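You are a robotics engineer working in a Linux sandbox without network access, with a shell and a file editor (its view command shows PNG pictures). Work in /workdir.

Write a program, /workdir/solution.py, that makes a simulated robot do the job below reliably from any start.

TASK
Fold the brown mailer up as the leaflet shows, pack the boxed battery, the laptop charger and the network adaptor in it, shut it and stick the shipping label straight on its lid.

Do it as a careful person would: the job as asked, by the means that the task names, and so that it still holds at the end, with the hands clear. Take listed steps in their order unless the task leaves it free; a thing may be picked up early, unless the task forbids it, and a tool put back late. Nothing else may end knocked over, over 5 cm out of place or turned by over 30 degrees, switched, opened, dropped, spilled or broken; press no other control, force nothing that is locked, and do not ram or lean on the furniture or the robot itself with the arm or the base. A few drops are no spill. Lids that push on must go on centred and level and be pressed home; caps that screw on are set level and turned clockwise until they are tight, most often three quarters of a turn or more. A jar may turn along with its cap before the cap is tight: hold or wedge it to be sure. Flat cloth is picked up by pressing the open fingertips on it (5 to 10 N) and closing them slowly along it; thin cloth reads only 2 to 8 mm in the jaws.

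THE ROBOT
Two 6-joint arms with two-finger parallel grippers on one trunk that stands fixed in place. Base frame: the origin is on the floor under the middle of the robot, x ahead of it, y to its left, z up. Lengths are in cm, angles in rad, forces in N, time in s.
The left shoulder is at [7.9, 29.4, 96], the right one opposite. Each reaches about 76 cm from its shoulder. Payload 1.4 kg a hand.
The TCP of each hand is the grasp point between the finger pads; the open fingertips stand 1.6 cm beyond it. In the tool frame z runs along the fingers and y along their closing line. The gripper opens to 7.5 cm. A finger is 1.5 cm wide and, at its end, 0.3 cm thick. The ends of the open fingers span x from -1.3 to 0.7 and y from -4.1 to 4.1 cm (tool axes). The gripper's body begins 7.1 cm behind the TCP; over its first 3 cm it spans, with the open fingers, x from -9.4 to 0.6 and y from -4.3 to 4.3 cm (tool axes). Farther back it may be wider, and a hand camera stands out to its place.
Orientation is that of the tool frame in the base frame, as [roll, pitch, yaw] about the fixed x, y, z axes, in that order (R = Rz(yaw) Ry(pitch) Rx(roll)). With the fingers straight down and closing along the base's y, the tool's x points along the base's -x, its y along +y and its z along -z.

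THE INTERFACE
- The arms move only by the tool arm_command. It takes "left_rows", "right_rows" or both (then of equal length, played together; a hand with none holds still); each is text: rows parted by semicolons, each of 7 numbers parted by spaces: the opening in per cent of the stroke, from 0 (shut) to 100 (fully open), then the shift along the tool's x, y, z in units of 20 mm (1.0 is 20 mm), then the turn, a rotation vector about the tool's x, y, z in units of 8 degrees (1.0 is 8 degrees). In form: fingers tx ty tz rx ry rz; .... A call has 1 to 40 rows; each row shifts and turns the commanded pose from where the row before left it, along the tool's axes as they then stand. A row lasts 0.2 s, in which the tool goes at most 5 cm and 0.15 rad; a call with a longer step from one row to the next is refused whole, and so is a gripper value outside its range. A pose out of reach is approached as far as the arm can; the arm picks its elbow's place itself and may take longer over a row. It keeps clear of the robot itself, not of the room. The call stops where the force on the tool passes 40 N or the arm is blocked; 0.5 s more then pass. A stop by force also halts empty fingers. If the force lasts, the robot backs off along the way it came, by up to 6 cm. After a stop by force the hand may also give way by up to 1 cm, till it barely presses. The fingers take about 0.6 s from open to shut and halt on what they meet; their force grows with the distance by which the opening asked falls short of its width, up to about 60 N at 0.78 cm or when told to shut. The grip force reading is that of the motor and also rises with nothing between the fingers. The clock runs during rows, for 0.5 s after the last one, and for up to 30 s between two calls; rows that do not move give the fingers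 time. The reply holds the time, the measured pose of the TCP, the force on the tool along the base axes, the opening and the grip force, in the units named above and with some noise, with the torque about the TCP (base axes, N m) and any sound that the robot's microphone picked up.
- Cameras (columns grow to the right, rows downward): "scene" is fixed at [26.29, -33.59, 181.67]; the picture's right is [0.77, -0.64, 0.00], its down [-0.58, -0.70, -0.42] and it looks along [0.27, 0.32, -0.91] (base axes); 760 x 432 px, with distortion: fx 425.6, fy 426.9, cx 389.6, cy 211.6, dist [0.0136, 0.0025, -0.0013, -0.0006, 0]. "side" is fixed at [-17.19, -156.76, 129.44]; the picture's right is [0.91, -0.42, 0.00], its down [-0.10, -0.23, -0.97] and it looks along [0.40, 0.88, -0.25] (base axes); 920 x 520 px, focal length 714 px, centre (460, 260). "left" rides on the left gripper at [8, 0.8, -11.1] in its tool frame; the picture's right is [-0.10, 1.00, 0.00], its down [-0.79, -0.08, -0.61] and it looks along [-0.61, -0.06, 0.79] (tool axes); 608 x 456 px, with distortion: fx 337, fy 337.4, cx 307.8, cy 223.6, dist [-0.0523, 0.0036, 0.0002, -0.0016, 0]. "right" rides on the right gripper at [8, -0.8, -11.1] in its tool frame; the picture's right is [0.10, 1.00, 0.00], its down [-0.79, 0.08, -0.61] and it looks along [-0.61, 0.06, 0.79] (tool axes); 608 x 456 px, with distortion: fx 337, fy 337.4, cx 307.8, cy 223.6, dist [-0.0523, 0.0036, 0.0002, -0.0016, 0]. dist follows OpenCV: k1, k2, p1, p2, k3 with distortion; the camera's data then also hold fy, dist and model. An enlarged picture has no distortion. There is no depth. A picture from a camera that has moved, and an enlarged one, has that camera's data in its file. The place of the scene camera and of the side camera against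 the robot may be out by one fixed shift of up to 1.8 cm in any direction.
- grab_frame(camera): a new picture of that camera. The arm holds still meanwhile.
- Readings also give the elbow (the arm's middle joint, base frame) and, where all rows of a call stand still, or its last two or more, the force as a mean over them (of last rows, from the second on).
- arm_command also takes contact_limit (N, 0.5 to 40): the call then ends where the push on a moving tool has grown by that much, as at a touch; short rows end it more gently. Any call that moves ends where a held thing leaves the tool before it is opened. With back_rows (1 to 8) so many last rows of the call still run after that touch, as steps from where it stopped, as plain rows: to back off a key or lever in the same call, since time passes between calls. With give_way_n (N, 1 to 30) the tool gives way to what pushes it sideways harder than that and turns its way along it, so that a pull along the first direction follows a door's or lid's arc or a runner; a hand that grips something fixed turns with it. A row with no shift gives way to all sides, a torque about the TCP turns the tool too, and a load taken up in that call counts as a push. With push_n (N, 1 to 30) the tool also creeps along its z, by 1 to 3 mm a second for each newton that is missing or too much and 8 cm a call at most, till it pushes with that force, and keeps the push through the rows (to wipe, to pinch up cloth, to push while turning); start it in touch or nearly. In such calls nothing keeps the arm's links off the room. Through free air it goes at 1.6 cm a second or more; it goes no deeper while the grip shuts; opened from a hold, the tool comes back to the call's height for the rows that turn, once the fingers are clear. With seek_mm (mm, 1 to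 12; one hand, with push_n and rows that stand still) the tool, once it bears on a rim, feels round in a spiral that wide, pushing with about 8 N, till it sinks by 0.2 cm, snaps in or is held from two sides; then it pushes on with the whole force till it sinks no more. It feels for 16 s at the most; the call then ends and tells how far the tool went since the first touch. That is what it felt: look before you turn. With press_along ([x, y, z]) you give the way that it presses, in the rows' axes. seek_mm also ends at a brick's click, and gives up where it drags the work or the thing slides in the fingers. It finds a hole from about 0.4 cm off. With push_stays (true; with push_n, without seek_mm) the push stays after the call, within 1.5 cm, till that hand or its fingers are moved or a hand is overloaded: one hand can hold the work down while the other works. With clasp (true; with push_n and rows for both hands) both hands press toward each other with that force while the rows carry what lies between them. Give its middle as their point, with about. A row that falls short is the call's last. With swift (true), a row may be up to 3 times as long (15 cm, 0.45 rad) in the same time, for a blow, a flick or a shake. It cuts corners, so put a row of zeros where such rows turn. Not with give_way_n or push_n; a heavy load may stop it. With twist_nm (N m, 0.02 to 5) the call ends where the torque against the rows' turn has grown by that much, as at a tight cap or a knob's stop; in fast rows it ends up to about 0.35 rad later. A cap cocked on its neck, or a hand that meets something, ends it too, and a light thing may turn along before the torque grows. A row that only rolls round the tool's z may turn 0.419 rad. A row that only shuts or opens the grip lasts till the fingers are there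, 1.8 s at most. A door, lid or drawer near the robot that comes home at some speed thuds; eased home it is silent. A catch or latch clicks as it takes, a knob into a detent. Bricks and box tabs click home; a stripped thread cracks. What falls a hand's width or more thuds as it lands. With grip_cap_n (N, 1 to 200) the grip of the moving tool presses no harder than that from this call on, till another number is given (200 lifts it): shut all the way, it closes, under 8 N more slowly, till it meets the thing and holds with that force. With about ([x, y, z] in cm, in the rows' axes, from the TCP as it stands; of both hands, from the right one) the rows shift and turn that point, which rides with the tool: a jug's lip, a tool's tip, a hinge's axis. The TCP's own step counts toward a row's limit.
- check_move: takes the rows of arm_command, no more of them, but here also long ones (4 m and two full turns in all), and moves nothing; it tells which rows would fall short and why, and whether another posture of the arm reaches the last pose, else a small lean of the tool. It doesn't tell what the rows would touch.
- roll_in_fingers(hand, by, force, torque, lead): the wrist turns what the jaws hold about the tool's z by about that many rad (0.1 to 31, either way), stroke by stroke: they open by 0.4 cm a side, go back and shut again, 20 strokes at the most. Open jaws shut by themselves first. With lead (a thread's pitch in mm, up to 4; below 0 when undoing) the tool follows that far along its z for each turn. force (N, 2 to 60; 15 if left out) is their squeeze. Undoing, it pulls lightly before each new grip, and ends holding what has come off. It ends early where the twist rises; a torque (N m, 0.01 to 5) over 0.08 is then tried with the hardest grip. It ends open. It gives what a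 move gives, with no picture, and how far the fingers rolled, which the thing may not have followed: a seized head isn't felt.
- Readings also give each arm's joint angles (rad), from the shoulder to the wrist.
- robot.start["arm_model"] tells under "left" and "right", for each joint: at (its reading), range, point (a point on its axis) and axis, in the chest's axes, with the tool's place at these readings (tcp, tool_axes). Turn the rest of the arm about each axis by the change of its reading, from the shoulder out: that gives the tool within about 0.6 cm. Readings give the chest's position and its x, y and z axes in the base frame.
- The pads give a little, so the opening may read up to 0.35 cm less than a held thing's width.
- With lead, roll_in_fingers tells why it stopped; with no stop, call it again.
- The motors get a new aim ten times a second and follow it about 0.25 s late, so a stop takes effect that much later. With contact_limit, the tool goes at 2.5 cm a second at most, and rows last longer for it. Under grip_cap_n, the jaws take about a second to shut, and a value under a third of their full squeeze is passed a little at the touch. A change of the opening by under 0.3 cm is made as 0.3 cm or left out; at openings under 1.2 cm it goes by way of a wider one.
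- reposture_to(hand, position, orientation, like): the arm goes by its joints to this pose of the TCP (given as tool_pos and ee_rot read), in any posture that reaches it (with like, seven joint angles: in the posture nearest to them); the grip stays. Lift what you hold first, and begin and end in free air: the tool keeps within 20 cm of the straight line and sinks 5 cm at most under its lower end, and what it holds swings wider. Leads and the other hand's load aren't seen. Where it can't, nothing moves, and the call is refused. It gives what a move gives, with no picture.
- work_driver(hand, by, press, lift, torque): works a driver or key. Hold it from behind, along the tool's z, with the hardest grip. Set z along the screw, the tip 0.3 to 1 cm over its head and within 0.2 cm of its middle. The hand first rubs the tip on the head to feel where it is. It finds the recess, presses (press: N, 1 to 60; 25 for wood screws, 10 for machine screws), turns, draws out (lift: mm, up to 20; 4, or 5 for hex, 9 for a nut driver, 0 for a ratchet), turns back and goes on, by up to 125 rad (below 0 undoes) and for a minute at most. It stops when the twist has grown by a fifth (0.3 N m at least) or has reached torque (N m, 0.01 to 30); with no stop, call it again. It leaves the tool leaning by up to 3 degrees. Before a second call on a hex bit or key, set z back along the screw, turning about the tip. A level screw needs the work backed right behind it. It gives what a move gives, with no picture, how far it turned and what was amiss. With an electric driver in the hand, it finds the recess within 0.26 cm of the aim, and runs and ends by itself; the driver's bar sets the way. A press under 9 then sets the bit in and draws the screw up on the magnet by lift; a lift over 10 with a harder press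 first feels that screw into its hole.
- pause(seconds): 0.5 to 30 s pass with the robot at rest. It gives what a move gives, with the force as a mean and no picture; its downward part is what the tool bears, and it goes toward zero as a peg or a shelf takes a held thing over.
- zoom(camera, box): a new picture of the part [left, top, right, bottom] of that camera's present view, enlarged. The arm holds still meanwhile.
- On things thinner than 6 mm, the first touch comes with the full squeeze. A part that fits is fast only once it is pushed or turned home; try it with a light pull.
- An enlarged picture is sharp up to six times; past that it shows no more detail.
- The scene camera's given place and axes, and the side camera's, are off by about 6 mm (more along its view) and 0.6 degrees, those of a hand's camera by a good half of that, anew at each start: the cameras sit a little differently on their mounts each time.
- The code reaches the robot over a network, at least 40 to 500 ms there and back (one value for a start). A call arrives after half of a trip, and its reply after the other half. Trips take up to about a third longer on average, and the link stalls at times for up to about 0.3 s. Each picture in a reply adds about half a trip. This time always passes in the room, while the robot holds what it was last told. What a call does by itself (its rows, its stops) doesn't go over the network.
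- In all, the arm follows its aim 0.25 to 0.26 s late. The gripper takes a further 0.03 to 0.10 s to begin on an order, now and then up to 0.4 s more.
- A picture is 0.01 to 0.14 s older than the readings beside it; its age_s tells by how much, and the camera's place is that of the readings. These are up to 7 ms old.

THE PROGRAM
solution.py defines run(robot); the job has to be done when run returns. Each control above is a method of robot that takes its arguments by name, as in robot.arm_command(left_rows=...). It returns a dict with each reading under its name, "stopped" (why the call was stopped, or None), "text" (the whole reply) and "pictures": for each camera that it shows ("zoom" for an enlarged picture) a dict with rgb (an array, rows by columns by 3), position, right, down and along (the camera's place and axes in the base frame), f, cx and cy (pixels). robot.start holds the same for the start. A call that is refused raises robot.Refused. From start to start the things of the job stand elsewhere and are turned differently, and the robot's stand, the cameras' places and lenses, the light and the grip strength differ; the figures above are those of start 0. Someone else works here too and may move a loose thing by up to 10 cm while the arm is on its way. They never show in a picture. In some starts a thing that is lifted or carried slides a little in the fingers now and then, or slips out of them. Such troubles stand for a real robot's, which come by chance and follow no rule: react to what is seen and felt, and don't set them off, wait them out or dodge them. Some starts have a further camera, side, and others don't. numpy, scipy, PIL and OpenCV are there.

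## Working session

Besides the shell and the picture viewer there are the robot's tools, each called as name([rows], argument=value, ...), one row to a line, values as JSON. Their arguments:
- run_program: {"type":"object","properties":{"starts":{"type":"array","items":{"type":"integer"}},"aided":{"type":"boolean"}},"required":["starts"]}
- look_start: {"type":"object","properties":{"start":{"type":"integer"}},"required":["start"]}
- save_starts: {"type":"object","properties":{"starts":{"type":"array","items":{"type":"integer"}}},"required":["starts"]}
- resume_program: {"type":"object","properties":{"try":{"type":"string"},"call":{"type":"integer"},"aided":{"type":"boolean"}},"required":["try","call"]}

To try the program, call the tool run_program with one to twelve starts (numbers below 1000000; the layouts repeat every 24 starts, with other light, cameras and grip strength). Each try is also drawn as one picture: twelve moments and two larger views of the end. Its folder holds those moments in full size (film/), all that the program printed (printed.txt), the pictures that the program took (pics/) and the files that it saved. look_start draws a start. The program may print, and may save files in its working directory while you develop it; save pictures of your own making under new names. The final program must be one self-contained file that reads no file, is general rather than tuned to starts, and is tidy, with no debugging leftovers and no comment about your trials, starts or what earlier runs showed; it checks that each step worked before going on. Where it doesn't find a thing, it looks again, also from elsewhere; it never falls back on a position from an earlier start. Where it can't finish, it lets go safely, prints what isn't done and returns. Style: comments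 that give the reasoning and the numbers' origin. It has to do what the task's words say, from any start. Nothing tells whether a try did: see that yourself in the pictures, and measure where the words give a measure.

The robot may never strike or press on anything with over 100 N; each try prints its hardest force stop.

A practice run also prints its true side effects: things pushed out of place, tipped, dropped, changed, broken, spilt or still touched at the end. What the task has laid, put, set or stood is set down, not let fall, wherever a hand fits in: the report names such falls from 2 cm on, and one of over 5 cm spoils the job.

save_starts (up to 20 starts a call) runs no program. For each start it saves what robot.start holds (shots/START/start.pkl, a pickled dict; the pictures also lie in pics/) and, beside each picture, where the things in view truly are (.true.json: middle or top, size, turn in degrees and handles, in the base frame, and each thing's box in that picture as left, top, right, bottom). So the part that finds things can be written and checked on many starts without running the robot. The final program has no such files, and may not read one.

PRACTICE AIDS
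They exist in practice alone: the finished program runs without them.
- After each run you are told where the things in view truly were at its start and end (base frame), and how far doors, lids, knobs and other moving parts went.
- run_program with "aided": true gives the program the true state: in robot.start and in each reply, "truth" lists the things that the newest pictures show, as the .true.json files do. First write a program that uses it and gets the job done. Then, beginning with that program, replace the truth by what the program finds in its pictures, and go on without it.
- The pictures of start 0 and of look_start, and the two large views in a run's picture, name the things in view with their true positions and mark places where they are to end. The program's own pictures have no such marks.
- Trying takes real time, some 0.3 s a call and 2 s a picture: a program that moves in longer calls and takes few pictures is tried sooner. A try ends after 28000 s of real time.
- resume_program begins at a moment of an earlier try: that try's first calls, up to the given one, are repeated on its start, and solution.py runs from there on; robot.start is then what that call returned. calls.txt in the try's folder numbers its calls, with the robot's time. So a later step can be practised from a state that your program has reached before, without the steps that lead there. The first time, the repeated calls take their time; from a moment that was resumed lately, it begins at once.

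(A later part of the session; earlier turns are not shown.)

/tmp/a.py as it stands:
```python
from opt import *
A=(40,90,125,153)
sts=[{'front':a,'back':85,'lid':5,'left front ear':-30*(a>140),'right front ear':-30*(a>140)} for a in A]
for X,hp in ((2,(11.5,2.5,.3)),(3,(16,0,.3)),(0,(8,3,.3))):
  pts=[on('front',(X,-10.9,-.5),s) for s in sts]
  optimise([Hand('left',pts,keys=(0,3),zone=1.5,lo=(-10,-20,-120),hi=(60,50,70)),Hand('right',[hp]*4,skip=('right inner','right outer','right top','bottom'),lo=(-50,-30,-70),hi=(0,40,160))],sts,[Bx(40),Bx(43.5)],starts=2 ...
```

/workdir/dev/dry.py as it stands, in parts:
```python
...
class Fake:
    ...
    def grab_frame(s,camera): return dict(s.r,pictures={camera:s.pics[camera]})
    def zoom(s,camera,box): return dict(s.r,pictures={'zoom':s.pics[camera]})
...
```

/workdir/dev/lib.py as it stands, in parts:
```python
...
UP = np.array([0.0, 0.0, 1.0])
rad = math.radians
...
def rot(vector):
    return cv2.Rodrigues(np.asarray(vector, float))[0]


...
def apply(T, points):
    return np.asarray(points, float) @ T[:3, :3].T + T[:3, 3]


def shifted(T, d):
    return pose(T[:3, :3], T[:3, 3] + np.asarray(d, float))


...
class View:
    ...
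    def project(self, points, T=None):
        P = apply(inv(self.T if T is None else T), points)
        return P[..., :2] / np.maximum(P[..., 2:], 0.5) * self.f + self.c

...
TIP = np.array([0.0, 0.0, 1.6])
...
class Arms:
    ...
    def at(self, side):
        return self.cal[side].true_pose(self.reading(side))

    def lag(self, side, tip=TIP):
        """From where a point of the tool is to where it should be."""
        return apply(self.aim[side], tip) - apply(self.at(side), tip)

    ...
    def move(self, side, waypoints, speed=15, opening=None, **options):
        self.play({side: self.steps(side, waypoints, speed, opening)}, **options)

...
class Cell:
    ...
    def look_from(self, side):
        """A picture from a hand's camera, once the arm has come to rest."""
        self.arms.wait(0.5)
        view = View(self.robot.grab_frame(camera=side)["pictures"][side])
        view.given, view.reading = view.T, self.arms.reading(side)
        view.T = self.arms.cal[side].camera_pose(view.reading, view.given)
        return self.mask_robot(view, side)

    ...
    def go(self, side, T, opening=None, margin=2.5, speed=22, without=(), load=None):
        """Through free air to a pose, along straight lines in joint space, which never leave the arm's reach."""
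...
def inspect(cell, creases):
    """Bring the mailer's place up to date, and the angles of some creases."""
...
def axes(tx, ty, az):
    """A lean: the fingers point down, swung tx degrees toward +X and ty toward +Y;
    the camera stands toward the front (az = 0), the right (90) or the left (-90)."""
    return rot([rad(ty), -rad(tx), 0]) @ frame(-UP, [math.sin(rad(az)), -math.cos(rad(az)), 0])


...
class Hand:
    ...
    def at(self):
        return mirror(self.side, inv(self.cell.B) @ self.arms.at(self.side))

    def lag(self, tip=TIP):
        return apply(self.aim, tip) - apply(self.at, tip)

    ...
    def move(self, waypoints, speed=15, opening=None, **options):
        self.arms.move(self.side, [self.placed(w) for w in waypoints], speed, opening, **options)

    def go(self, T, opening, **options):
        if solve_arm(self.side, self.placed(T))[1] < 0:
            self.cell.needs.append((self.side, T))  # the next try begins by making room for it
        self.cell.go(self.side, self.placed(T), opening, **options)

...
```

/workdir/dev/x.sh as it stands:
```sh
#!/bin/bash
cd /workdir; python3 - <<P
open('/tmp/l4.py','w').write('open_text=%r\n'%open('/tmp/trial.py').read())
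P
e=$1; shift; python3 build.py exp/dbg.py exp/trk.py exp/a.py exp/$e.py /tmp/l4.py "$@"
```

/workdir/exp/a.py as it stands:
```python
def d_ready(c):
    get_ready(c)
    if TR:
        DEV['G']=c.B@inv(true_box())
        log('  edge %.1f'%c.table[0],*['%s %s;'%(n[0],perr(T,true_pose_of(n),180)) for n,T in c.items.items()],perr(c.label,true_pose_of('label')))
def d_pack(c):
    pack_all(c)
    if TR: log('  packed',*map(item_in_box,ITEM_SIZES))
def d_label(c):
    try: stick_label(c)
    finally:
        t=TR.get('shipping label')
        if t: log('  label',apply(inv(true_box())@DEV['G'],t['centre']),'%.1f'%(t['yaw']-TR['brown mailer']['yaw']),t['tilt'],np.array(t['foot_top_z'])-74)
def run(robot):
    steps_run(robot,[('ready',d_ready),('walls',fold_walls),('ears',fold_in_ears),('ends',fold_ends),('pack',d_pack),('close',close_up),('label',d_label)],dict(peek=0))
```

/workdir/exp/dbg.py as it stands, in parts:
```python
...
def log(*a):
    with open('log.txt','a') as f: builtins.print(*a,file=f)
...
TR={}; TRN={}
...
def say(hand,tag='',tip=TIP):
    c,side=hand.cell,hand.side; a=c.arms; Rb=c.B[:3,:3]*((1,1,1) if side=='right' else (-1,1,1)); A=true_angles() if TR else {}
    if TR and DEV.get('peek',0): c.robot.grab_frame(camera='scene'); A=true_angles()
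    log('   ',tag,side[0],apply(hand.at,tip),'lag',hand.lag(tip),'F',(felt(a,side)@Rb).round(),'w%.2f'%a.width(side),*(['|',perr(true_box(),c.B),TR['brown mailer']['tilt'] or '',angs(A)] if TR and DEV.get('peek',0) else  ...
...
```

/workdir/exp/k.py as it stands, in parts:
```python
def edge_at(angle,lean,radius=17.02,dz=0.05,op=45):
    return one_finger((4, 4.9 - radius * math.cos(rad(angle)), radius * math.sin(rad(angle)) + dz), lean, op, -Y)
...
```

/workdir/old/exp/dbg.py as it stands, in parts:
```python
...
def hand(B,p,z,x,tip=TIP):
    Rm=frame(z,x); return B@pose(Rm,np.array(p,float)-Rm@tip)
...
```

```bash
cd /workdir; for k in 0 1 3; do echo "### $k"; cut -c1-160 runs/122_start$k/log.txt | head -150; done | head -260; cat runs/123_start1/log.txt | cut -c1-140
```

```text
### 0
  edge 31.0 b 0.0 0.2 -0.9; c 0.9 0.1 1.6; a -0.0 0.4 3.3; -0.1 -0.3 -4.8
== ready n69 t115 p26 cpu6 46.9 -0.5 -62 
   place 46.9 -0.5 -62 -> 40.5 0.0 -89 3.0
   aside battery 57.1 28.4 119
   pick battery 1 est -0.1 -0.0 0.1 true 0.3 -0.1 0.5
    grip battery l [20.4 22.8  0.8] lag [-0.  -0.1 -0.1] F [-0.  0. -1.] w5.59
   place 46.9 -0.5 -62 -> 40.5 0.0 -89 3.0
   slide 11 11 4.1
    down l [13.  12.2  0.1] lag [-0.1  0.4 -0. ] F [-0. -0. -6.] w0.00
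    down r [13.1 12.7  0.3] lag [-0.2 -0.2 -0.2] F [-0.  1. -6.] w0.00
    slid l [13.4 11.8  0.2] lag [-0.5  0.8 -0.1] F [-5.  1. -5.] w0.00
    slid r [13.3 12.4 -0. ] lag [-0.4  0.1  0.1] F [ 1. -3. -4.] w0.00
  see 98 
    landed l [  4.4 -12.   -0.2] lag [-0.3  0.3  0.7] F [ 0. -1. -4.] w3.40
    edge l [  4.1 -10.1  -0.1] lag [-0.1 -0.4  0.6] F [0. 5. 2.] w3.44
    45 l [ 4.2 -4.7 12.2] lag [-0.1 -0.8  0.4] F [-0.  3.  0.] w3.42
   SHORT 106 left hand out of reach, approached as far as the arm can: row 6 (row 6: the arm would meet the robot's body; short by 0.5 cm and 0.0 rad)
    under l [  5.1 -11.1   0.5] lag [-0.1  0.5 -0. ] F [-1.  5. -5.] w0.00
    apex l [ 5.1 -5.5  6.1] lag [-0.1  0.1 -0.3] F [-1.  8. -4.] w0.00
  see 128 f44 b12
    apex l [ 9.1 12.5 17.5] lag [-0.4 -0.1  0.7] F [-1. -1.  1.] w0.00
  see 145 b23 l-2
    apex l [ 4.1 -1.4  4. ] lag [-1.1  1.3  0.4] F [ -2.  -7. -12.] w0.00
  see 161 b86 l1 fl-0 lbe-9 rbe-19/-12
    apex l [-3.6 -0.3  3.9] lag [-0.4 -0.1  0.2] F [ -0.   7. -10.] w0.00
  see 176 f81
== walls n179 t382 p43 cpu20 40.8 0.4 -84 
   aside charger 38.6 40.4 77
   pick charger 1 est 0.4 0.1 0.3 true 0.1 -0.2 0.4
    grip charger l [41.4  2.1  0.9] lag [-0.1 -0.3 -0.2] F [ 0.  0. -1.] w4.39
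    apex l [ 7.7 -2.8  2.3] lag [ 0.3  0.4 -0.2] F [-1. -1. -0.] w0.00
  see 213 lfe85
  see 226 f83
    apex l [8.  2.8 2.3] lag [ 0.  -0.4 -0.3] F [-1.  1. -0.] w0.00
  see 244 lbe86/80
  see 257 b87 l-1
   aside adaptor 36.5 -32.4 13
   pick adaptor 1 est 0.1 0.0 -0.2 true -0.1 0.1 -0.5
    grip adaptor r [32.8 -6.6  0.6] lag [-0.  -0.   0.1] F [-0. -0.  1.] w2.54
    apex r [8.  2.4 2.3] lag [ 0.   0.  -0.2] F [-2.  2. -1.] w0.00
  see 298 rbe85
  see 311 b88 l-1
    apex r [ 7.7 -3.3  2.1] lag [0.3 0.9 0. ] F [-1. -1. -0.] w0.00
  see 329 rfe85/93
== ears n330 t729 p74 cpu31 40.1 0.7 -86 
    under r [24.  -1.8  0.2] lag [-0.7 -0.2  0.3] F [-2.  1. -1.] w0.00
    apex r [ 9.5 -2.3 13.2] lag [ 0.1  0.3 -0.1] F [-1.  0. -0.] w0.00
  see 348 b80 ro44
   place 39.7 1.3 -85 -> 40.5 0.0 -89 3.0
  see 351 
  see 364 f83
    under l [23.6 -2.   0.2] lag [-0.3  0.   0.3] F [-1.  0. -0.] w0.00
    apex l [ 9.5 -2.1 13.4] lag [ 0.1  0.1 -0.3] F [-1. -0. -1.] w0.00
  see 386 b79 lo45
    up l [ 9.   0.9 13.4] lag [ 0.2 -0.1 -0.3] F [-0. -0. -0.] w0.00
    rolled l [9.  1.9 6.4] lag [-0.   0.5  0. ] F [-0.  2. -5.] w7.50
    shut l [10.   2.7  2.8] lag [-0.  -0.2 -0.2] F [-0.  0. -1.] w0.84
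    locked 32 l [10.6  1.6  1.2] lag [-0.6  0.9  1. ] F [  1.   5. -27.] w0.88
  see 413 b80 lo53 lt59/42 li55/67
    rolled l [6.8 1.6 7.3] lag [ 0.4 -0.1 -0.3] F [-2. -0.  0.] w7.50
    shut l [10.   2.3  2.6] lag [ 0.   0.2 -0.1] F [-0.  1. -2.] w0.84
    422 heard: click
    locked 28 l [10.2  1.7  1.5] lag [-0.2  0.8  0.8] F [  1.   5. -25.] w1.64
  see 435 b77 lo90 lt90 li90
  see 448 f86
    apex r [ 8.8  4.4 19.5] lag [-0.1 -0.7  0.2] F [ 1. -3.  1.] w0.00
    up r [ 9.2  0.5 13.1] lag [0.  0.3 0. ] F [-2.  1. -1.] w0.00
    rolled r [9.3 1.6 5.9] lag [-0.3  0.8  0.6] F [ 1.  1. -3.] w7.50
    shut r [9.9 2.5 3.1] lag [ 0.1 -0.  -0.6] F [-1.  3. -5.] w0.84
    466 heard: click
    locked 5 r [10.1  2.   1.7] lag [-0.1  0.5  0.6] F [ 1. -0. -2.] w1.64
  see 479 b81/74 ro91 rt90/81 ri90/99
== ends n480 t1045 p96 cpu43 40.8 0.5 -91 
    apex r [ 7.9 10.1 11.4] lag [-0.9  0.6  1.7] F [-1.  3. -2.] w0.00
  see 495 b60 l8
    apex r [ 7.9 11.  10.7] lag [-0.9  0.5  1.5] F [-1.  2. -2.] w0.00
  see 510 b60 l3
    apex r [ 7.9 11.4  9.7] lag [-0.9  0.7  1.7] F [-2.  3. -3.] w0.00
  see 525 b51 l10/4
FAIL pack Trouble('could not open the lid')
### 1
  edge 25.3 b -0.1 -0.1 0.3; c -0.6 -0.9 1.5; a -0.1 -0.4 -1.1; -0.6 0.5 0.2
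== ready n59 t116 p20 cpu6 47.5 -4.7 -110 
   place 47.5 -4.7 -110 -> 42.0 0.0 -89 3.0
   aside battery 57.3 27.5 23
   pick battery 1 est -0.1 0.1 0.1 true -0.2 -0.2 -0.7
    grip battery l [34.2 -1.8  0.9] lag [-0.2 -0.4 -0.2] F [0. 0. 0.] w5.57
   place 47.5 -4.7 -110 -> 42.0 0.0 -89 3.0
   slide 11 11 3.8
    down l [13.  12.5  0.3] lag [-0.1  0.  -0.2] F [-1.  1. -7.] w0.00
    down r [12.6 12.7 -0.1] lag [ 0.3 -0.2  0.2] F [ 0.  0. -5.] w0.00
    slid l [13.3 13.3 -0. ] lag [-0.4 -0.8  0.1] F [ 2. -4. -3.] w0.00
    slid r [11.8 12.1 -0.1] lag [1.1 0.5 0.2] F [-2.  1. -4.] w0.00
  see 90 
   aside charger 47.6 41.5 2
   pick charger 1 est -0.0 -0.1 -0.2 true -0.2 -0.5 -0.7
    grip charger l [42.1  4.   0.7] lag [0.1 0.1 0. ] F [ 0.  0. -1.] w4.38
    landed r [  4.4 -12.2   0.2] lag [-0.4  0.6  0.4] F [ 0.  1. -7.] w3.38
    edge r [  4.6 -10.6   0.4] lag [-0.6  0.1  0.2] F [-0.  7. -3.] w3.45
    45 r [ 3.8 -3.  13.1] lag [ 0.3 -2.6 -0.6] F [ 0.  0. -1.] w3.40
    landed r [  4.3 -12.2   0.1] lag [-0.2  0.5  0.4] F [ 0.  0. -7.] w3.38
    edge r [  4.4 -10.6   0.5] lag [-0.4  0.1 -0. ] F [-0.  7. -4.] w3.46
    45 r [ 3.8 -2.9 13.2] lag [ 0.2 -2.6 -0.6] F [-0.  1. -1.] w3.40
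    landed r [  4.3 -12.2   0.1] lag [-0.3  0.5  0.4] F [ 0.  0. -7.] w3.38
    edge r [  4.6 -10.6   0.3] lag [-0.5  0.1  0.2] F [-0.  7. -2.] w3.46
    45 r [ 3.9 -3.1 13.1] lag [ 0.1 -2.4 -0.5] F [ 0.  1. -1.] w3.40
    landed r [  4.5 -12.3   0.2] lag [-0.4  0.6  0.4] F [-0.  1. -7.] w3.38
    edge r [  4.8 -10.6   0.3] lag [-0.7  0.1  0.2] F [-1.  7. -2.] w3.45
    45 r [ 3.8 -3.1 13.2] lag [ 0.2 -2.5 -0.6] F [ 0.  1. -1.] w3.40
    under r [  5.2 -10.8   0.6] lag [-0.2  0.2 -0.1] F [-1.  2. -3.] w0.00
    apex r [ 4.8 -5.9  5.5] lag [0.2 0.5 0.2] F [-1.  3. -3.] w0.00
  see 153 f2 b-1
    landed r [  4.5 -12.3   0.2] lag [-0.5  0.6  0.3] F [-0.  1. -7.] w3.38
    edge r [  4.8 -10.3   0.4] lag [-0.7 -0.2  0.1] F [-0.  6. -2.] w3.45
    45 r [ 3.8 -3.1 13.2] lag [ 0.2 -2.4 -0.6] F [ 0.  1. -1.] w3.40
    landed r [  4.6 -12.4   0.1] lag [-0.5  0.7  0.4] F [ 0.  1. -7.] w3.38
    edge r [  4.7 -10.3   0.4] lag [-0.7 -0.2  0.1] F [-1.  6. -2.] w3.45
    45 r [ 4. -3. 13.] lag [ 0.  -2.5 -0.5] F [-0.  0. -1.] w3.40
    landed r [  4.5 -12.3   0.2] lag [-0.5  0.6  0.3] F [ 0.  0. -7.] w3.38
    edge r [ 4.  -8.1  1.4] lag [ 0.1 -2.4 -0.8] F [-0.  2. -2.] w3.40
    landed r [  4.6 -12.4   0.1] lag [-0.6  0.7  0.4] F [-0.  1. -7.] w3.38
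    edge r [ 4.  -8.2  1.3] lag [-0.  -2.3 -0.8] F [-0.  3. -2.] w3.40
    under r [  5.3 -10.9   0.6] lag [-0.3  0.3 -0.1] F [-1.  3. -4.] w0.00
    apex r [ 4.9 -5.6  5.7] lag [0.1 0.2 0. ] F [-1.  3. -3.] w0.00
  see 198 f1 b-1
    landed r [  4.5 -12.3   0.1] lag [-0.5  0.6  0.4] F [ 0.  0. -7.] w3.38
    edge r [  4.8 -10.3   0.4] lag [-0.8 -0.2  0.1] F [-0.  6. -2.] w3.45
    45 r [ 4.  -3.1 13.1] lag [ 0.1 -2.4 -0.5] F [ 0.  0. -1.] w3.40
    landed r [  4.5 -12.4   0.1] lag [-0.5  0.7  0.4] F [ 0.  1. -7.] w3.38
    edge r [  4.8 -10.3   0.4] lag [-0.8 -0.2  0.1] F [-0.  6. -2.] w3.45
    45 r [ 4.  -3.1 13.1] lag [ 0.  -2.4 -0.6] F [-0.  0. -1.] w3.40
    landed r [  4.5 -12.4   0.2] lag [-0.4  0.7  0.4] F [ 0.  1. -7.] w3.38
    edge r [  4.8 -10.3   0.4] lag [-0.8 -0.2  0.1] F [-1.  6. -2.] w3.45
    45 r [ 3.9 -3.1 13.2] lag [ 0.1 -2.4 -0.7] F [-0.  1. -1.] w3.40
    landed r [  4.5 -12.4   0.2] lag [-0.5  0.7  0.4] F [ 0.  1. -7.] w3.38
    edge r [ 3.6 -7.5  1.7] lag [ 0.4 -3.  -1.1] F [-0.  1. -2.] w3.40
    under r [  5.2 -10.9   0.7] lag [-0.2  0.3 -0.2] F [-1.  3. -4.] w0.00
    apex r [ 4.9 -5.6  5.7] lag [0.1 0.2 0. ] F [-2.  4. -3.] w0.00
  see 244 f2 b-1
FAIL walls Trouble('could not raise the front wall')
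### 3
  edge 30.7 b -0.2 0.3 -0.7; c 0.3 0.0 0.1; a -0.3 0.3 -2.5; -0.4 -0.2 3.9
== ready n59 t107 p20 cpu5 42.5 2.7 -99 
   place 42.5 2.7 -99 -> 40.5 0.0 -89 3.0
   slide 6 6 4.8
    down l [13. 13.  0.] lag [-0.1 -0.5  0.1] F [ 0.  0. -5.] w0.00
    down r [12.8 12.7 -0. ] lag [ 0.1 -0.1  0.1] F [-0. -0. -5.] w0.00
    slid l [12.9 12.1 -0. ] lag [0.  0.5 0.1] F [-0. -3. -4.] w0.00
    slid r [13.3 12.9  0. ] lag [-0.4 -0.3  0.1] F [ 3.  1. -4.] w0.00
  see 73 
    landed r [  4.6 -12.5  -0.4] lag [-0.6  0.9  0.9] F [ 0.  0. -4.] w3.41
    edge r [ 4.2 -9.9  0. ] lag [-0.1 -0.6  0.5] F [-0.  4.  2.] w3.44
    45 r [ 4.2 -4.8 12. ] lag [-0.2 -0.7  0.5] F [-0.  3.  1.] w3.42
   SHORT 81 right hand out of reach, approached as far as the arm can: row 6 (row 6: the arm would meet the robot's body; short by 0.8 cm and 0.0 rad)
    under r [  5.1 -11.4   0.8] lag [-0.1  0.8 -0.3] F [ -2.   9. -10.] w0.00
    apex r [ 5.3 -5.7  5.8] lag [-0.3  0.3 -0. ] F [-2. 11. -7.] w0.00
  see 107 f46 b11
    apex r [ 9.2 12.4 17.3] lag [-0.5  0.   1. ] F [-1. -1.  2.] w0.00
  see 124 b23 l-1
    apex r [ 4.4 -1.8  3.9] lag [-1.4  1.7  0.4] F [ -3.  -7. -12.] w0.00
  see 140 b83 l4 fl0 lbe-18/-12 rbe-12
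    apex r [-3.3 -0.2  3.9] lag [-0.7 -0.2  0.3] F [ -0.   7. -10.] w0.00
  see 155 f82
== walls n158 t347 p34 cpu17 39.9 1.1 -91 
   place 39.9 1.1 -91 -> 42.0 5.0 -89 2.9
  see 165 
    apex l [ 7.7 -3.1  2.1] lag [ 0.3  0.7 -0. ] F [-1. -1.  0.] w0.00
  see 179 lfe85
  see 192 f84
    apex l [8.1 2.7 2.4] lag [ 0.  -0.3 -0.3] F [-2.  2. -0.] w0.00
  see 210 lbe80
   place 42.0 4.1 -88 -> 40.5 17.5 -68 2.6
  see 223 b88 l-1
  see 230 
  see 243 f82
    apex r [7.8 2.4 2.7] lag [ 0.3 -0.  -0.6] F [-2.  2. -1.] w0.00
  see 261 rbe85
  see 274 b89 l-2
    apex r [ 7.7 -3.1  1.9] lag [0.3 0.7 0.2] F [-1. -2.  0.] w0.00
  see 292 rfe85/91
== ears n293 t690 p60 cpu30 40.4 17.5 -68 
    under r [24.  -1.9  0.2] lag [-0.7 -0.1  0.3] F [-2.  1. -0.] w0.00
    apex r [ 9.4 -2.1 13.2] lag [ 0.3  0.1 -0.1] F [-0. -0. -0.] w0.00
  see 311 b80 ro45
   place 39.9 17.9 -68 -> 40.5 0.0 -89 3.0
  see 314 
  see 327 f83
    under l [23.7 -1.9  0.3] lag [-0.4 -0.1  0.2] F [-1.  0. -0.] w0.00
    apex l [ 9.3 -2.1 13.4] lag [ 0.4  0.1 -0.3] F [ 0. -0.  0.] w0.00
  see 349 b78 lo46
    apex l [ 8.5  4.3 19.6] lag [ 0.2 -0.5  0.1] F [ 2. -2.  1.] w0.00
    up l [ 9.   0.7 13.5] lag [ 0.2  0.1 -0.3] F [-2.  1. -1.] w0.00
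    rolled l [9.2 1.6 5.9] lag [-0.2  0.8  0.6] F [ 0.  1. -3.] w7.50
    shut l [10.2  2.6  3.5] lag [-0.2 -0.1 -0.9] F [-2.  5. -8.] w0.84
    364 heard: click
    locked 28 l [10.4  1.3  0.9] lag [-0.4  1.2  1.3] F [  2.   3. -22.] w0.94
  see 377 moved 0.2 2.4 -5.2 ERR 0.6 -2.6 -0.7 b82/88 lo88 lt10/91 li10/88
   place 38.3 -0.7 -89 -> 39.0 12.5 -89 2.7
  see 380 ERR 0.8 -3.3 4.2 lt10/91 li10/88
   place 35.5 11.5 -85 -> 39.0 12.5 -89 2.7
  see 383 ERR 0.7 -3.4 -0.6 
   place 35.1 11.7 -89 -> 39.0 12.5 -89 2.7
  see 386 ERR 0.7 -3.3 3.0 
   place 35.5 11.6 -85 -> 39.0 12.5 -89 2.7
  see 389 ERR 0.6 -2.9 2.5 
   place 35.6 11.6 -85 -> 39.0 12.5 -89 2.7
  see 392 ERR 0.6 -2.6 1.5 
   place 36.0 11.7 -86 -> 36.0 11.7 -86 1.0
  see 401 f90 lt10/91 li10/88
    up r [ 9.2  0.5 13.5] lag [-0.   0.3 -0.4] F [-4.  2. -3.] w0.00
    rolled r [9.4 2.  6.3] lag [-0.4  0.4  0.2] F [-0.  1. -4.] w7.50
    shut r [9.1 2.5 3.7] lag [ 0.8  0.  -1.1] F [ 0.  3. -4.] w1.75
    shut r [9.1 2.7 2.9] lag [ 0.9 -0.2 -1. ] F [ 1.  1. -3.] w1.80
    shut r [9.5 2.8 2.9] lag [ 0.5 -0.3 -0.9] F [ 0.  1. -3.] w0.86
    419 heard: click
    locked 28 r [9.8 1.7 1.2] lag [0.2 0.8 1.1] F [  2.   4. -23.] w1.58
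  see 432 moved -0.3 2.6 -0.3 b91 ro85 lt10/91 rt90 li10/88 ri90
== ends n433 t1000 p83 cpu45 38.9 13.1 -88 
   place 38.9 13.1 -88 -> 40.5 0.0 -89 3.0
  see 436 lt10/91 li10/88
    apex r [ 7.1 10.7 13.3] lag [-0.1  0.  -0.1] F [-1.  4. -4.] w0.00
  see 451 b90 l-20 lt10/91 li10/88
  see 464 f91 lt10/91 li10/88
   pick battery 1 est 0.1 0.0 -0.1 true -0.1 0.1 0.1
    grip battery l [43.  16.5  0.5] lag [-0.1  0.1  0.2] F [-0. -0. -0.] w5.58
   load battery 2 est -1.1 0.5 -0.8 true -0.8 0.1 -0.9
    down l [1.1 0.4 1.7] lag [ 0.   0.  -0.2] F [-0.  0. -1.] w5.57
  see 493 lt10/91 li10/89
   pick charger 1 est 0.0 0.0 0.0 true -4.4 7.9 -1.5
    grip charger l [25.5 23.   0.8] lag [-0.  -0.3 -0.1] F [ 0. -0.  0.] w0.00
   again pack the charger the charger is not between the fingers
  see 508 lt10/91 li10/89
   pick charger 1 est 0.5 0.2 -0.0 true 0.4 0.0 0.4
    grip charger l [32.5 16.9  0.5] lag [-0.  -0.   0.2] F [ 0. -0.  0.] w4.38
   load charger 2 est 0.2 0.2 0.1 true 0.3 -0.2 -0.1
    down l [2.7 0.2 2.6] lag [ 0.1 -0.1  0.2] F [0. 0. 1.] w4.38
  see 536 lt10/91 li10/89
  see 541 lt10/91 li10/89
   pick adaptor 1 est -0.0 -0.1 -0.8 true -0.0 -0.3 -0.6
    grip adaptor r [26.1 -4.5  0.6] lag [0.1 0.2 0.1] F [ 0. -0.  0.] w2.54
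   load adaptor 2 est 0.0 0.0 0.0 true -0.1 -0.4 -0.2
    down r [5.1 0.7 3.3] lag [ 0.2 -0.3 -0.5] F [-0.  0. -2.] w2.54
  see 569 lt10/91 li10/89
  packed b [-0.3  0.2  1.1] y1 t0 c [-2.5  0.   3.1] y0 t0 a [5.5 0.6 2.8] y-90 t0
== pack n570 t1277 p114 cpu58 40.3 0.5 -89 
   place 40.3 0.5 -89 -> 40.5 2.5 -75 2.9
  see 577 lt10/91 li10/89
  see 590 f89 lt10/91 li10/89
    apex r [ 3.8 -0.7 11.9] lag [ 0.2 -0.4 -0.2] F [ 0.  4. -3.] w0.00
    apex r [ 6.9  0.7 11.7] lag [-0.  -0.   0.2] F [-3.  2.  1.] w0.00
  see 631 fl60/82 lt10/91 li10/89 rw80/70
    apex r [ 4.  -1.  11.9] lag [ 0.   0.  -0.2] F [-0.  3. -2.] w0.00
  see 657 fl78 lt10/91 li10/89 rw90/69
  see 670 b93 l-3 lt10/91 li10/89 rw90/69
    apex l [ 6.8  1.2 12.1] lag [ 0.1 -0.2  0.1] F [-0.  0.  1.] w0.00
  see 689 l-3 fl78/104 lt10/91 li10/89 lw69 rw90/69
  see 702 f91 lt10/91 li10/89 rw90/69
   again shut the lid the right hand can't reach its work
  see 716 l-5 fl80 lt10/91 li10/89 lw69 rw90/69
   place 47.5 -4.7 -110 -> 42.0 0.0 -89 3.0
   aside battery 57.3 27.5 23
   pick battery 1 est -0.1 0.1 0.2 true -0.2 -0.2 -0.7
    grip battery l [34.2 -1.9  0.9] lag [-0.2 -0.3 -0.2] F [ 0.  0. -1.] w5.57
   place 47.5 -4.7 -110 -> 42.0 0.0 -89 3.0
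   slide 11 11 3.8
    down l [12.9 12.5  0.3] lag [ 0.   0.  -0.2] F [-1.  1. -6.] w0.00
    down r [12.6 12.6 -0.1] lag [ 0.3 -0.   0.2] F [ 0.  0. -5.] w0.00
    slid l [13.2 13.3  0. ] lag [-0.3 -0.8  0.1] F [ 2. -4. -3.] w0.00
    slid r [12.  12.1 -0.1] lag [0.9 0.5 0.2] F [-3.  1. -4.] w0.00
  see 90 
   aside charger 47.6 41.5 2
   pick charger 1 est 0.1 -0.1 0.1 true -0.2 -0.5 -0.4
    grip charger l [42.3  4.1  0.8] lag [ 0.1  0.1 -0.1] F [-0.  0. -1.] w4.39
== held n111 t216 p8 cpu4 42.6 0.6 -92 
trial (-6, 16, 90) 6 2
    e z0.20 r [  4.5 -10.6   0.3] lag [-0.5  0.1  0.2] F [-0.  7. -2.] w3.45
    a1.5 z0.40 r [  4.5 -10.6   0.7] lag [-0.5  0.1  0.2] F [-1.  6.  3.] w3.46
    a3 z0.80 r [  4.5 -10.5   1.2] lag [-0.5  0.1  0.2] F [-1.  6.  2.] w3.45
    a6 z1.40 r [  4.5 -10.5   2.1] lag [-0.5  0.1  0.2] F [-0.  6.  2.] w3.46
trial (-6, 16, 90) 10 2
    e z0.20 r [ 4.5 -9.8  0.6] lag [-0.4 -0.7 -0.1] F [-0. 10. -2.] w3.46
    a1.5 z0.20 r [ 2.6 -5.   3.8] lag [ 1.5 -5.5 -2.9] F [0. 1. 0.] w3.40
    a3 z0.20 r [ 2.5 -4.9  4.1] lag [ 1.5 -5.6 -2.7] F [ 0. -0.  2.] w3.40
    a6 z0.20 r [ 2.5 -4.7  5.1] lag [ 1.5 -5.7 -2.8] F [ 0. -0.  1.] w3.40
trial (-6, 26, 90) 6 2
    e z0.20 r [ 3.9 -8.1  1.9] lag [ 0.2 -2.5 -1.1] F [-0.  1. -1.] w3.40
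    a1.5 z0.20 r [ 3.4 -7.6  3. ] lag [ 0.7 -3.  -1.8] F [ 0. -1.  2.] w3.40
    a3 z0.20 r [ 3.2 -7.4  3.6] lag [ 0.8 -3.1 -1.9] F [ 0. -1.  1.] w3.40
    a6 z0.20 r [ 3.4 -7.4  4.4] lag [ 0.7 -3.1 -1.8] F [ 0. -1.  1.] w3.40
trial (-6, 8, 90) 6 2
    e z0.20 r [ 4.3 -9.8  0.2] lag [-0.3 -0.6  0.1] F [-0.  6. -1.] w3.45
    a1.5 z0.20 r [ 2.8 -6.9  2.1] lag [ 1.2 -3.5 -1.3] F [0. 1. 1.] w3.40
    a3 z0.20 r [ 2.6 -6.8  2.4] lag [ 1.4 -3.7 -1.2] F [1. 0. 2.] w3.40
    a6 z0.20 r [ 2.6 -6.6  3.3] lag [ 1.4 -3.8 -1.2] F [ 1. -0.  2.] w3.40
trial (0, 16, 90) 6 2
    e z0.20 r [ 4.2 -9.9  0.3] lag [-0.2 -0.6  0.2] F [ 0.  5. -1.] w3.45
    a1.5 z0.60 r [ 4.1 -9.9  1. ] lag [-0.1 -0.6 -0.1] F [-0.  5.  3.] w3.45
    a3 z0.90 r [ 4.1 -9.9  1.4] lag [-0.1 -0.6 -0. ] F [-0.  5.  3.] w3.45
    a6 z0.20 r [ 3.4 -7.7  3.3] lag [ 0.6 -2.7 -1. ] F [-0.  1.  2.] w3.40
trial (-14, 16, 90) 6 2
    e z0.20 r [ 4.  -8.1  1.5] lag [ 0.  -2.4 -1. ] F [-1.  3. -3.] w3.40
    a1.5 z0.20 r [ 2.8 -6.8  3. ] lag [ 1.3 -3.7 -2.1] F [0. 0. 1.] w3.40
    a3 z0.20 r [ 2.8 -6.6  3.5] lag [ 1.3 -3.9 -2.1] F [ 0. -0.  1.] w3.40
    a6 z0.20 r [ 2.9 -6.6  4.2] lag [ 1.1 -3.8 -1.9] F [ 1. -1.  2.] w3.40
trial (-6, 16, 90) 3 2
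    e z0.20 r [ 3.9 -9.2  1.2] lag [ 0.1 -1.3 -0.6] F [-1.  2. -4.] w3.40
    a1.5 z0.20 r [ 3.4 -8.5  1.9] lag [ 0.7 -2.  -0.9] F [-0. -0.  1.] w3.40
    a3 z0.20 r [ 3.3 -8.5  2.3] lag [ 0.7 -2.  -0.9] F [ 0. -0.  1.] w3.40
    a6 z0.20 r [ 3.3 -8.4  3.2] lag [ 0.7 -2.  -0.9] F [ 0. -0.  1.] w3.40
== k2 n189 t307 p36 cpu6 42.6 0.6 -92 
```

```bash
cd /workdir; cat > /tmp/trial.py <<'E'
def t2(hand,lean,fy=6):
    c=hand.cell; log('trial',lean,fy); before=edge_at(0,lean,18.2)
    def show(t):
        c.robot.grab_frame(camera=hand.side)
        fw=TR.get('front wall'); say(hand,t+' z%.2f'%(fw['centre'][2]-74 if TRN.get('front wall')==c.robot.n else -9)); 
    hand.go(shifted(before, UP * 3), 45, margin=1.5); hand.move([before, (before, -8 * UP), (before, -8 * UP)], 4)
    E=edge_at(0,lean); hand.move([(E,(0,2,-7)),(E,(0,fy+1,-6)),(E,(0,fy+1,-3))],3); say(hand,'e')
    if hand.lag()[1]>-1.5:
        hand.move([(edge_at(a,lean),rot(-X*rad(a))@(0,fy,2)) for a in (3,8)],12); show('a8')
    hand.move([edge_at(3,lean,19),shifted(before,UP*3)],6)
    inspect(c,[])
for lean in [(-6,16,90),(-12,16,102),(-12,8,105),(-12,16,80),(-12,0,105),(-8,24,105),(0,8,90),(-6,16,90),(-12,16,102),(-12,8,105)]: t2(hand,lean)
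E
dev/x.sh k 123.1:held
```

```text
resume 123_start1 call 111
```

resume_program(try="123_start1", call=111, aided=true)

```text
start 1: the program ran to its end; ended at 389 s after 81 calls; force stops 0; side effects: sp box back is still touched; picture: runs/124_start1/film.png
truly, at the start (base frame, cm): brown mailer middle [47.5, -4.1, 74.1], turned -110.0 degrees; boxed battery middle [57.1, 28.3, 74.8], turned 23.0 degrees; brown mailer inside top [47.9, -4.3, 74.3], turned -110.0 degrees; laptop charger middle [47.9, 43.0, 75.1], turned 1.0 degrees; network adaptor middle [30.8, -29.4, 74.8], turned 145.0 degrees; shipping label middle [55.2, -39.1, 81.5], turned -70.0 degrees; brown mailer right front ear middle [35.4, -12.6, 74.1], turned to -0.0 degrees (shut 90.0, open 0.0); brown mailer left front ear middle [43.8, 10.2, 74.1], turned to -0.0 degrees (shut 90.0, open 0.0); brown mailer right wall top middle [41.3, -21.0, 74.1], turned to 0.0 degrees (shut 90.0, open 0.0); brown mailer right outer wall middle [42.6, -17.3, 74.1], turned to -0.0 degrees (shut 90.0, open 0.0); brown mailer right inner wall middle [39.9, -24.6, 74.1], turned to 0.0 degrees (shut 90.0, open 0.0); brown mailer front wall middle [39.5, -1.2, 74.1], turned to -0.0 degrees (shut 90.0, open 0.0); brown mailer left outer wall middle [52.3, 9.0, 74.1], turned to -0.0 degrees (shut 90.0, open 0.0); brown mailer right back ear middle [51.2, -18.4, 74.1], turned to 0.0 degrees (shut 90.0, open 0.0); brown mailer left wall top middle [53.7, 12.8, 74.1], turned to 0.0 degrees (shut 90.0, open 0.0); brown mailer left inner wall middle [55.1, 16.4, 74.1], turned to 0.0 degrees (shut 90.0, open 0.0)
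truly, at the end (base frame, cm): brown mailer middle [42.5, 0.8, 74.2], turned -91.0 degrees; boxed battery middle [56.5, 33.0, 74.8], turned 45.0 degrees; brown mailer inside top [42.9, 0.8, 74.3], turned -91.0 degrees; laptop charger middle [47.2, 45.1, 75.1], turned 0.0 degrees; network adaptor middle [30.8, -29.4, 74.8], turned 145.0 degrees; shipping label middle [55.2, -39.1, 81.5], turned -70.0 degrees; brown mailer back wall middle [51.1, 0.7, 74.1], turned to 0.0 degrees (shut 90.0, open 0.0); brown mailer left back ear middle [51.1, 12.8, 74.2], turned to 0.1 degrees (shut 90.0, open 0.0); brown mailer lid middle [59.5, 0.6, 74.2], turned to 0.0 degrees (shut 90.0, open 0.0); brown mailer left lid wing middle [59.5, 12.4, 74.2], turned to 0.1 degrees (shut 90.0, open 0.0); brown mailer left outer wall middle [42.7, 14.8, 74.2], turned to 0.2 degrees (shut 90.0, open 0.0); brown mailer left wall top middle [42.8, 18.8, 74.2], turned to -0.0 degrees (shut 90.0, open 0.0); brown mailer front wall middle [34.0, 0.9, 74.2], turned to 0.8 degrees (shut 90.0, open 0.0); brown mailer right back ear middle [50.8, -11.5, 74.2], turned to 0.0 degrees (shut 90.0, open 0.0); brown mailer tuck flap middle [67.5, 0.5, 74.2], turned to -0.0 degrees (shut 90.0, open 0.0); brown mailer left front ear middle [34.3, 13.1, 74.2], turned to -0.0 degrees (shut 90.0, open 0.0)
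truly, parts that move: brown mailer right front ear turns from 90 (shut) to 0 (open) degrees: -0 at the start, -0 to -0 on the way, -0 at the end; brown mailer left front ear turns from 90 (shut) to 0 (open) degrees: -0 at the start, -0 to -0 on the way, -0 at the end; brown mailer right wall top turns from 90 (shut) to 0 (open) degrees: 0 at the start, 0 to 0 on the way, 0 at the end; brown mailer right outer wall turns from 90 (shut) to 0 (open) degrees: -0 at the start, -0 to 1.1 on the way, 0.2 at the end; brown mailer right inner wall turns from 90 (shut) to 0 (open) degrees: 0 at the start, 0 to 0 on the way, 0 at the end; brown mailer front wall turns from 90 (shut) to 0 (open) degrees: -0 at the start, -0.2 to 3.2 on the way, 0.8 at the end; brown mailer left outer wall turns from 90 (shut) to 0 (open) degrees: -0 at the start, -0 to 1.3 on the way, 0.2 at the end; brown mailer right back ear turns from 90 (shut) to 0 (open) degrees: 0 at the start, 0 to 0 on the way, 0 at the end
```

```bash
cd /workdir; cut -c1-140 runs/124_start1/log.txt
```

```text
trial (-6, 16, 90) 6
    e r [  4.6 -10.6   0.3] lag [-0.6  0.1  0.2] F [-0.  7. -2.] w3.46
    a8 z1.80 r [  4.5 -10.4   2.7] lag [-0.5  0.   0.2] F [-1.  6.  2.] w3.46
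  see 119 
trial (-12, 16, 102) 6
    e r [  4.2 -10.8   0.4] lag [-0.5  0.2  0.2] F [-1.  7. -3.] w3.46
    a8 z1.70 r [  4.2 -10.6   2.6] lag [-0.5  0.2  0.3] F [-0.  6.  2.] w3.46
  see 127 
trial (-12, 8, 105) 6
    e r [  4.2 -10.7   0.2] lag [-0.6  0.2  0.2] F [-0.  7. -3.] w3.46
    a8 z1.90 r [  4.2 -10.5   2.5] lag [-0.6  0.2  0.2] F [-1.  6.  2.] w3.45
  see 135 
trial (-12, 16, 80) 6
    e r [  4.7 -10.6   0.4] lag [-0.4  0.1  0. ] F [-1.  7. -4.] w3.46
    a8 z0.20 r [ 2.9 -6.8  4.5] lag [ 1.4 -3.6 -1.7] F [1. 0. 2.] w3.40
  see 143 
trial (-12, 0, 105) 6
    e r [  4.1 -10.8   0.1] lag [-0.5  0.3  0. ] F [-1.  7. -3.] w3.45
    a8 z0.20 r [ 3.  -7.4  3.4] lag [ 0.6 -2.9 -0.9] F [-0.  3.  1.] w3.40
  see 151 
trial (-8, 24, 105) 6
    e r [  4.4 -11.    0.6] lag [-0.7  0.3  0.2] F [-1.  8. -4.] w3.45
    a8 z1.70 r [  4.3 -10.8   2.7] lag [-0.7  0.3  0.4] F [-0.  6.  3.] w3.46
  see 159 
trial (0, 8, 90) 6
    e r [  4.3 -10.6   0. ] lag [-0.3  0.1  0.2] F [-0.  7. -2.] w3.46
    a8 z2.00 r [  4.3 -10.4   2.5] lag [-0.3  0.1  0.2] F [-0.  6.  2.] w3.45
  see 167 
trial (-6, 16, 90) 6
    e r [  4.6 -10.7   0.3] lag [-0.6  0.2  0.2] F [-0.  7. -2.] w3.45
    a8 z1.80 r [  4.6 -10.5   2.6] lag [-0.5  0.1  0.3] F [-0.  6.  2.] w3.45
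  see 175 
trial (-12, 16, 102) 6
    e r [  4.4 -10.8   0.4] lag [-0.7  0.2  0.2] F [-1.  7. -3.] w3.45
    a8 z1.70 r [  4.4 -10.6   2.6] lag [-0.7  0.2  0.3] F [-1.  6.  2.] w3.45
  see 183 
trial (-12, 8, 105) 6
    e r [  4.3 -10.7   0.2] lag [-0.7  0.2  0.2] F [-1.  7. -3.] w3.46
    a8 z1.70 r [  4.3 -10.6   2.4] lag [-0.7  0.2  0.4] F [-0.  6.  3.] w3.45
  see 191 
== k2 n192 t389 p20 cpu8 43.0 0.4 -91 
```

```bash
cd /workdir; cat > /tmp/trial.py <<'E'
def t2(hand,lean,fy=6,top=46):
    c=hand.cell; log('trial',lean,fy,top); before=edge_at(0,lean,18.2)
    def show(t):
        c.robot.grab_frame(camera=hand.side)
        fw=TR.get('front wall'); say(hand,t+' z%.2f'%(fw['centre'][2]-74 if TRN.get('front wall')==c.robot.n else -9)); 
    hand.go(shifted(before, UP * 3), 45, margin=1.5); hand.move([before, (before, -8 * UP), (before, -8 * UP)], 4)
    E=edge_at(0,lean); hand.move([(E,(0,2,-7)),(E,(0,fy+1,-6)),(E,(0,fy+1,-3))],3); say(hand,'e')
    if hand.lag()[1]>-1.5:
        hand.move([(edge_at(a,lean),rot(-X*rad(a))@(0,fy,2)) for a in range(3,top,6)],12); show('top')
    ok=np.linalg.norm(hand.lag())<1.5
    hand.move([edge_at(top-1,lean),edge_at(top/2,lean,19),edge_at(3,lean,19.5),shifted(before,(0,-1.5,3))],6)
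    inspect(c,['front','back']); return ok
for lean,top in [((-6,16,90),10),((-6,16,90),16),((-12,16,102),16),((-6,16,90),22),((-12,16,102),22),((-6,16,90),46),((-12,16,102),46)]:
    t2(hand,lean,6,top)
    if c.angles['back']>4: break
E
dev/x.sh k 123.1:held
```

```text
resume 123_start1 call 111
```

resume_program(try="123_start1", call=111, aided=true)

```text
start 1: the program ran to its end; ended at 443 s after 106 calls; force stops 0; side effects: sp box back is still touched; picture: runs/125_start1/film.png
truly, at the start (base frame, cm): brown mailer middle [47.5, -4.1, 74.1], turned -110.0 degrees; boxed battery middle [57.1, 28.3, 74.8], turned 23.0 degrees; brown mailer inside top [47.9, -4.3, 74.3], turned -110.0 degrees; laptop charger middle [47.9, 43.0, 75.1], turned 1.0 degrees; network adaptor middle [30.8, -29.4, 74.8], turned 145.0 degrees; shipping label middle [55.2, -39.1, 81.5], turned -70.0 degrees; brown mailer right front ear middle [35.4, -12.6, 74.1], turned to -0.0 degrees (shut 90.0, open 0.0); brown mailer left front ear middle [43.8, 10.2, 74.1], turned to -0.0 degrees (shut 90.0, open 0.0); brown mailer right wall top middle [41.3, -21.0, 74.1], turned to 0.0 degrees (shut 90.0, open 0.0); brown mailer right outer wall middle [42.6, -17.3, 74.1], turned to -0.0 degrees (shut 90.0, open 0.0); brown mailer right inner wall middle [39.9, -24.6, 74.1], turned to 0.0 degrees (shut 90.0, open 0.0); brown mailer front wall middle [39.5, -1.2, 74.1], turned to -0.0 degrees (shut 90.0, open 0.0); brown mailer left outer wall middle [52.3, 9.0, 74.1], turned to -0.0 degrees (shut 90.0, open 0.0); brown mailer right back ear middle [51.2, -18.4, 74.1], turned to 0.0 degrees (shut 90.0, open 0.0); brown mailer left wall top middle [53.7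, 12.8, 74.1], turned to 0.0 degrees (shut 90.0, open 0.0); brown mailer left inner wall middle [55.1, 16.4, 74.1], turned to 0.0 degrees (shut 90.0, open 0.0)
truly, at the end (base frame, cm): brown mailer middle [42.3, 0.9, 74.2], turned -92.0 degrees; boxed battery middle [56.5, 33.0, 74.8], turned 45.0 degrees; brown mailer inside top [42.7, 0.9, 74.3], turned -92.0 degrees; laptop charger middle [47.2, 45.1, 75.1], turned 0.0 degrees; network adaptor middle [30.8, -29.4, 74.8], turned 145.0 degrees; shipping label middle [55.2, -39.1, 81.5], turned -70.0 degrees; brown mailer back wall middle [50.9, 0.6, 74.1], turned to 0.2 degrees (shut 90.0, open 0.0); brown mailer left back ear middle [51.1, 12.8, 74.2], turned to 0.1 degrees (shut 90.0, open 0.0); brown mailer lid middle [59.3, 0.4, 74.1], turned to 0.0 degrees (shut 90.0, open 0.0); brown mailer left lid wing middle [59.5, 12.3, 74.2], turned to 0.1 degrees (shut 90.0, open 0.0); brown mailer left outer wall middle [42.7, 14.9, 74.2], turned to 0.3 degrees (shut 90.0, open 0.0); brown mailer left wall top middle [42.8, 18.9, 74.2], turned to -0.0 degrees (shut 90.0, open 0.0); brown mailer front wall middle [33.8, 1.1, 74.2], turned to 0.8 degrees (shut 90.0, open 0.0); brown mailer tuck flap middle [67.3, 0.2, 74.2], turned to -0.0 degrees (shut 90.0, open 0.0); brown mailer right back ear middle [50.4, -11.5, 74.2], turned to 0.1 degrees (shut 90.0, open 0.0); brown mailer left front ear middle [34.3, 13.3, 74.2], turned to -0.0 degrees (shut 90.0, open 0.0)
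truly, parts that move: brown mailer right front ear turns from 90 (shut) to 0 (open) degrees: -0 at the start, -0 to -0 on the way, -0 at the end; brown mailer left front ear turns from 90 (shut) to 0 (open) degrees: -0 at the start, -0 to -0 on the way, -0 at the end; brown mailer right wall top turns from 90 (shut) to 0 (open) degrees: 0 at the start, 0 to 0 on the way, 0 at the end; brown mailer right outer wall turns from 90 (shut) to 0 (open) degrees: -0 at the start, -0 to 1.1 on the way, 0.2 at the end; brown mailer right inner wall turns from 90 (shut) to 0 (open) degrees: 0 at the start, 0 to 0 on the way, 0 at the end; brown mailer front wall turns from 90 (shut) to 0 (open) degrees: -0 at the start, -0.1 to 3.5 on the way, 0.8 at the end; brown mailer left outer wall turns from 90 (shut) to 0 (open) degrees: -0 at the start, -0 to 1.3 on the way, 0.3 at the end; brown mailer right back ear turns from 90 (shut) to 0 (open) degrees: 0 at the start, 0 to 0.1 on the way, 0.1 at the end
```

```bash
cd /workdir; cut -c1-140 runs/125_start1/log.txt
```

```text
trial (-6, 16, 90) 6 10
    e r [  4.6 -10.6   0.4] lag [-0.6  0.1  0.1] F [-1.  7. -3.] w3.46
    top z2.00 r [  4.6 -10.3   3. ] lag [-0.6  0.1  0.2] F [-0.  6.  2.] w3.46
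  see 126 f4 b-1
trial (-6, 16, 90) 6 16
    e r [  4.6 -10.4   0.4] lag [-0.6 -0.1  0.2] F [-0.  6. -2.] w3.45
    top z0.20 r [ 3.7 -7.6  5.9] lag [ 0.3 -2.4 -1. ] F [-0.  2.  0.] w3.40
  see 141 f4 b-1
trial (-12, 16, 102) 6 16
    e r [  4.6 -10.5   0.4] lag [-0.9 -0.   0.1] F [-1.  7. -3.] w3.44
    top z0.20 r [ 3.3 -7.6  6. ] lag [ 0.4 -2.4 -1.1] F [-0.  2.  1.] w3.40
  see 156 f4 b-1
trial (-6, 16, 90) 6 22
    e r [  4.5 -10.3   0.4] lag [-0.4 -0.2  0.2] F [-0.  6. -2.] w3.46
    top z0.20 r [ 2.9 -6.4  7.8] lag [ 1.1 -3.  -1.2] F [1. 1. 1.] w3.40
  see 171 f3 b-1
trial (-12, 16, 102) 6 22
    e r [  4.6 -10.5   0.5] lag [-0.9 -0.   0.1] F [-1.  7. -3.] w3.45
    top z0.20 r [ 2.9 -6.4  8.3] lag [ 0.8 -3.1 -1.6] F [ 0.  1. -0.] w3.40
  see 186 f2 b-1
trial (-6, 16, 90) 6 46
    e r [  4.6 -10.4   0.5] lag [-0.6 -0.1  0. ] F [-1.  6. -3.] w3.45
    top z0.20 r [ 3.8 -3.1 13. ] lag [ 0.2 -2.5 -0.5] F [ 0.  0. -0.] w3.40
  see 201 f5 b-1
trial (-12, 16, 102) 6 46
    e r [  4.6 -10.6   0.7] lag [-0.9  0.  -0.1] F [-1.  8. -5.] w3.45
    top z0.20 r [ 3.7 -3.3 13.2] lag [ 0.  -2.3 -0.6] F [-0.  0. -1.] w3.40
  see 216 f4 b-1
== k2 n217 t443 p28 cpu10 42.4 0.5 -92 
```

```bash
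cd /workdir; cat > /tmp/trial.py <<'E'
def t2(hand,lean,fy=6,angles=(3,6,9,9,12,15)):
    c=hand.cell; log('trial',lean,fy); before=edge_at(0,lean,18.2)
    v=c.look_from(hand.side); p=v.project(apply(c.arms.at(hand.side),TIP+Y*1.7*np.sign(axes(*lean)[1,1]*-1))[None])[0]; log(p)
    def show(t):
        c.robot.zoom(camera=hand.side,box=[p[0]-50,p[1]-45,p[0]+50,p[1]+30])
        fw=TR.get('front wall'); say(hand,t+' z%.2f'%(fw['centre'][2]-74 if TRN.get('front wall')==c.robot.n else -9)); 
    hand.go(shifted(before, UP * 3), 45, margin=1.5); hand.move([before, (before, -8 * UP), (before, -8 * UP)], 4); show('l')
    E=edge_at(0,lean); hand.move([(E,(0,2,-7)),(E,(0,fy+1,-6)),(E,(0,fy+1,-3))],3); show('e')
    for a in angles:
        hand.move([(edge_at(a,lean),rot(-X*rad(a))@(0,fy,2))],12); show('a%d'%a)
    hand.move([edge_at(a,lean,19),edge_at(3,lean,19.5),shifted(before,(0,-1.5,3))],6)
    inspect(c,[])
t2(hand,(-6,16,90))
E
dev/x.sh k 123.1:held
```

```text
resume 123_start1 call 111
```

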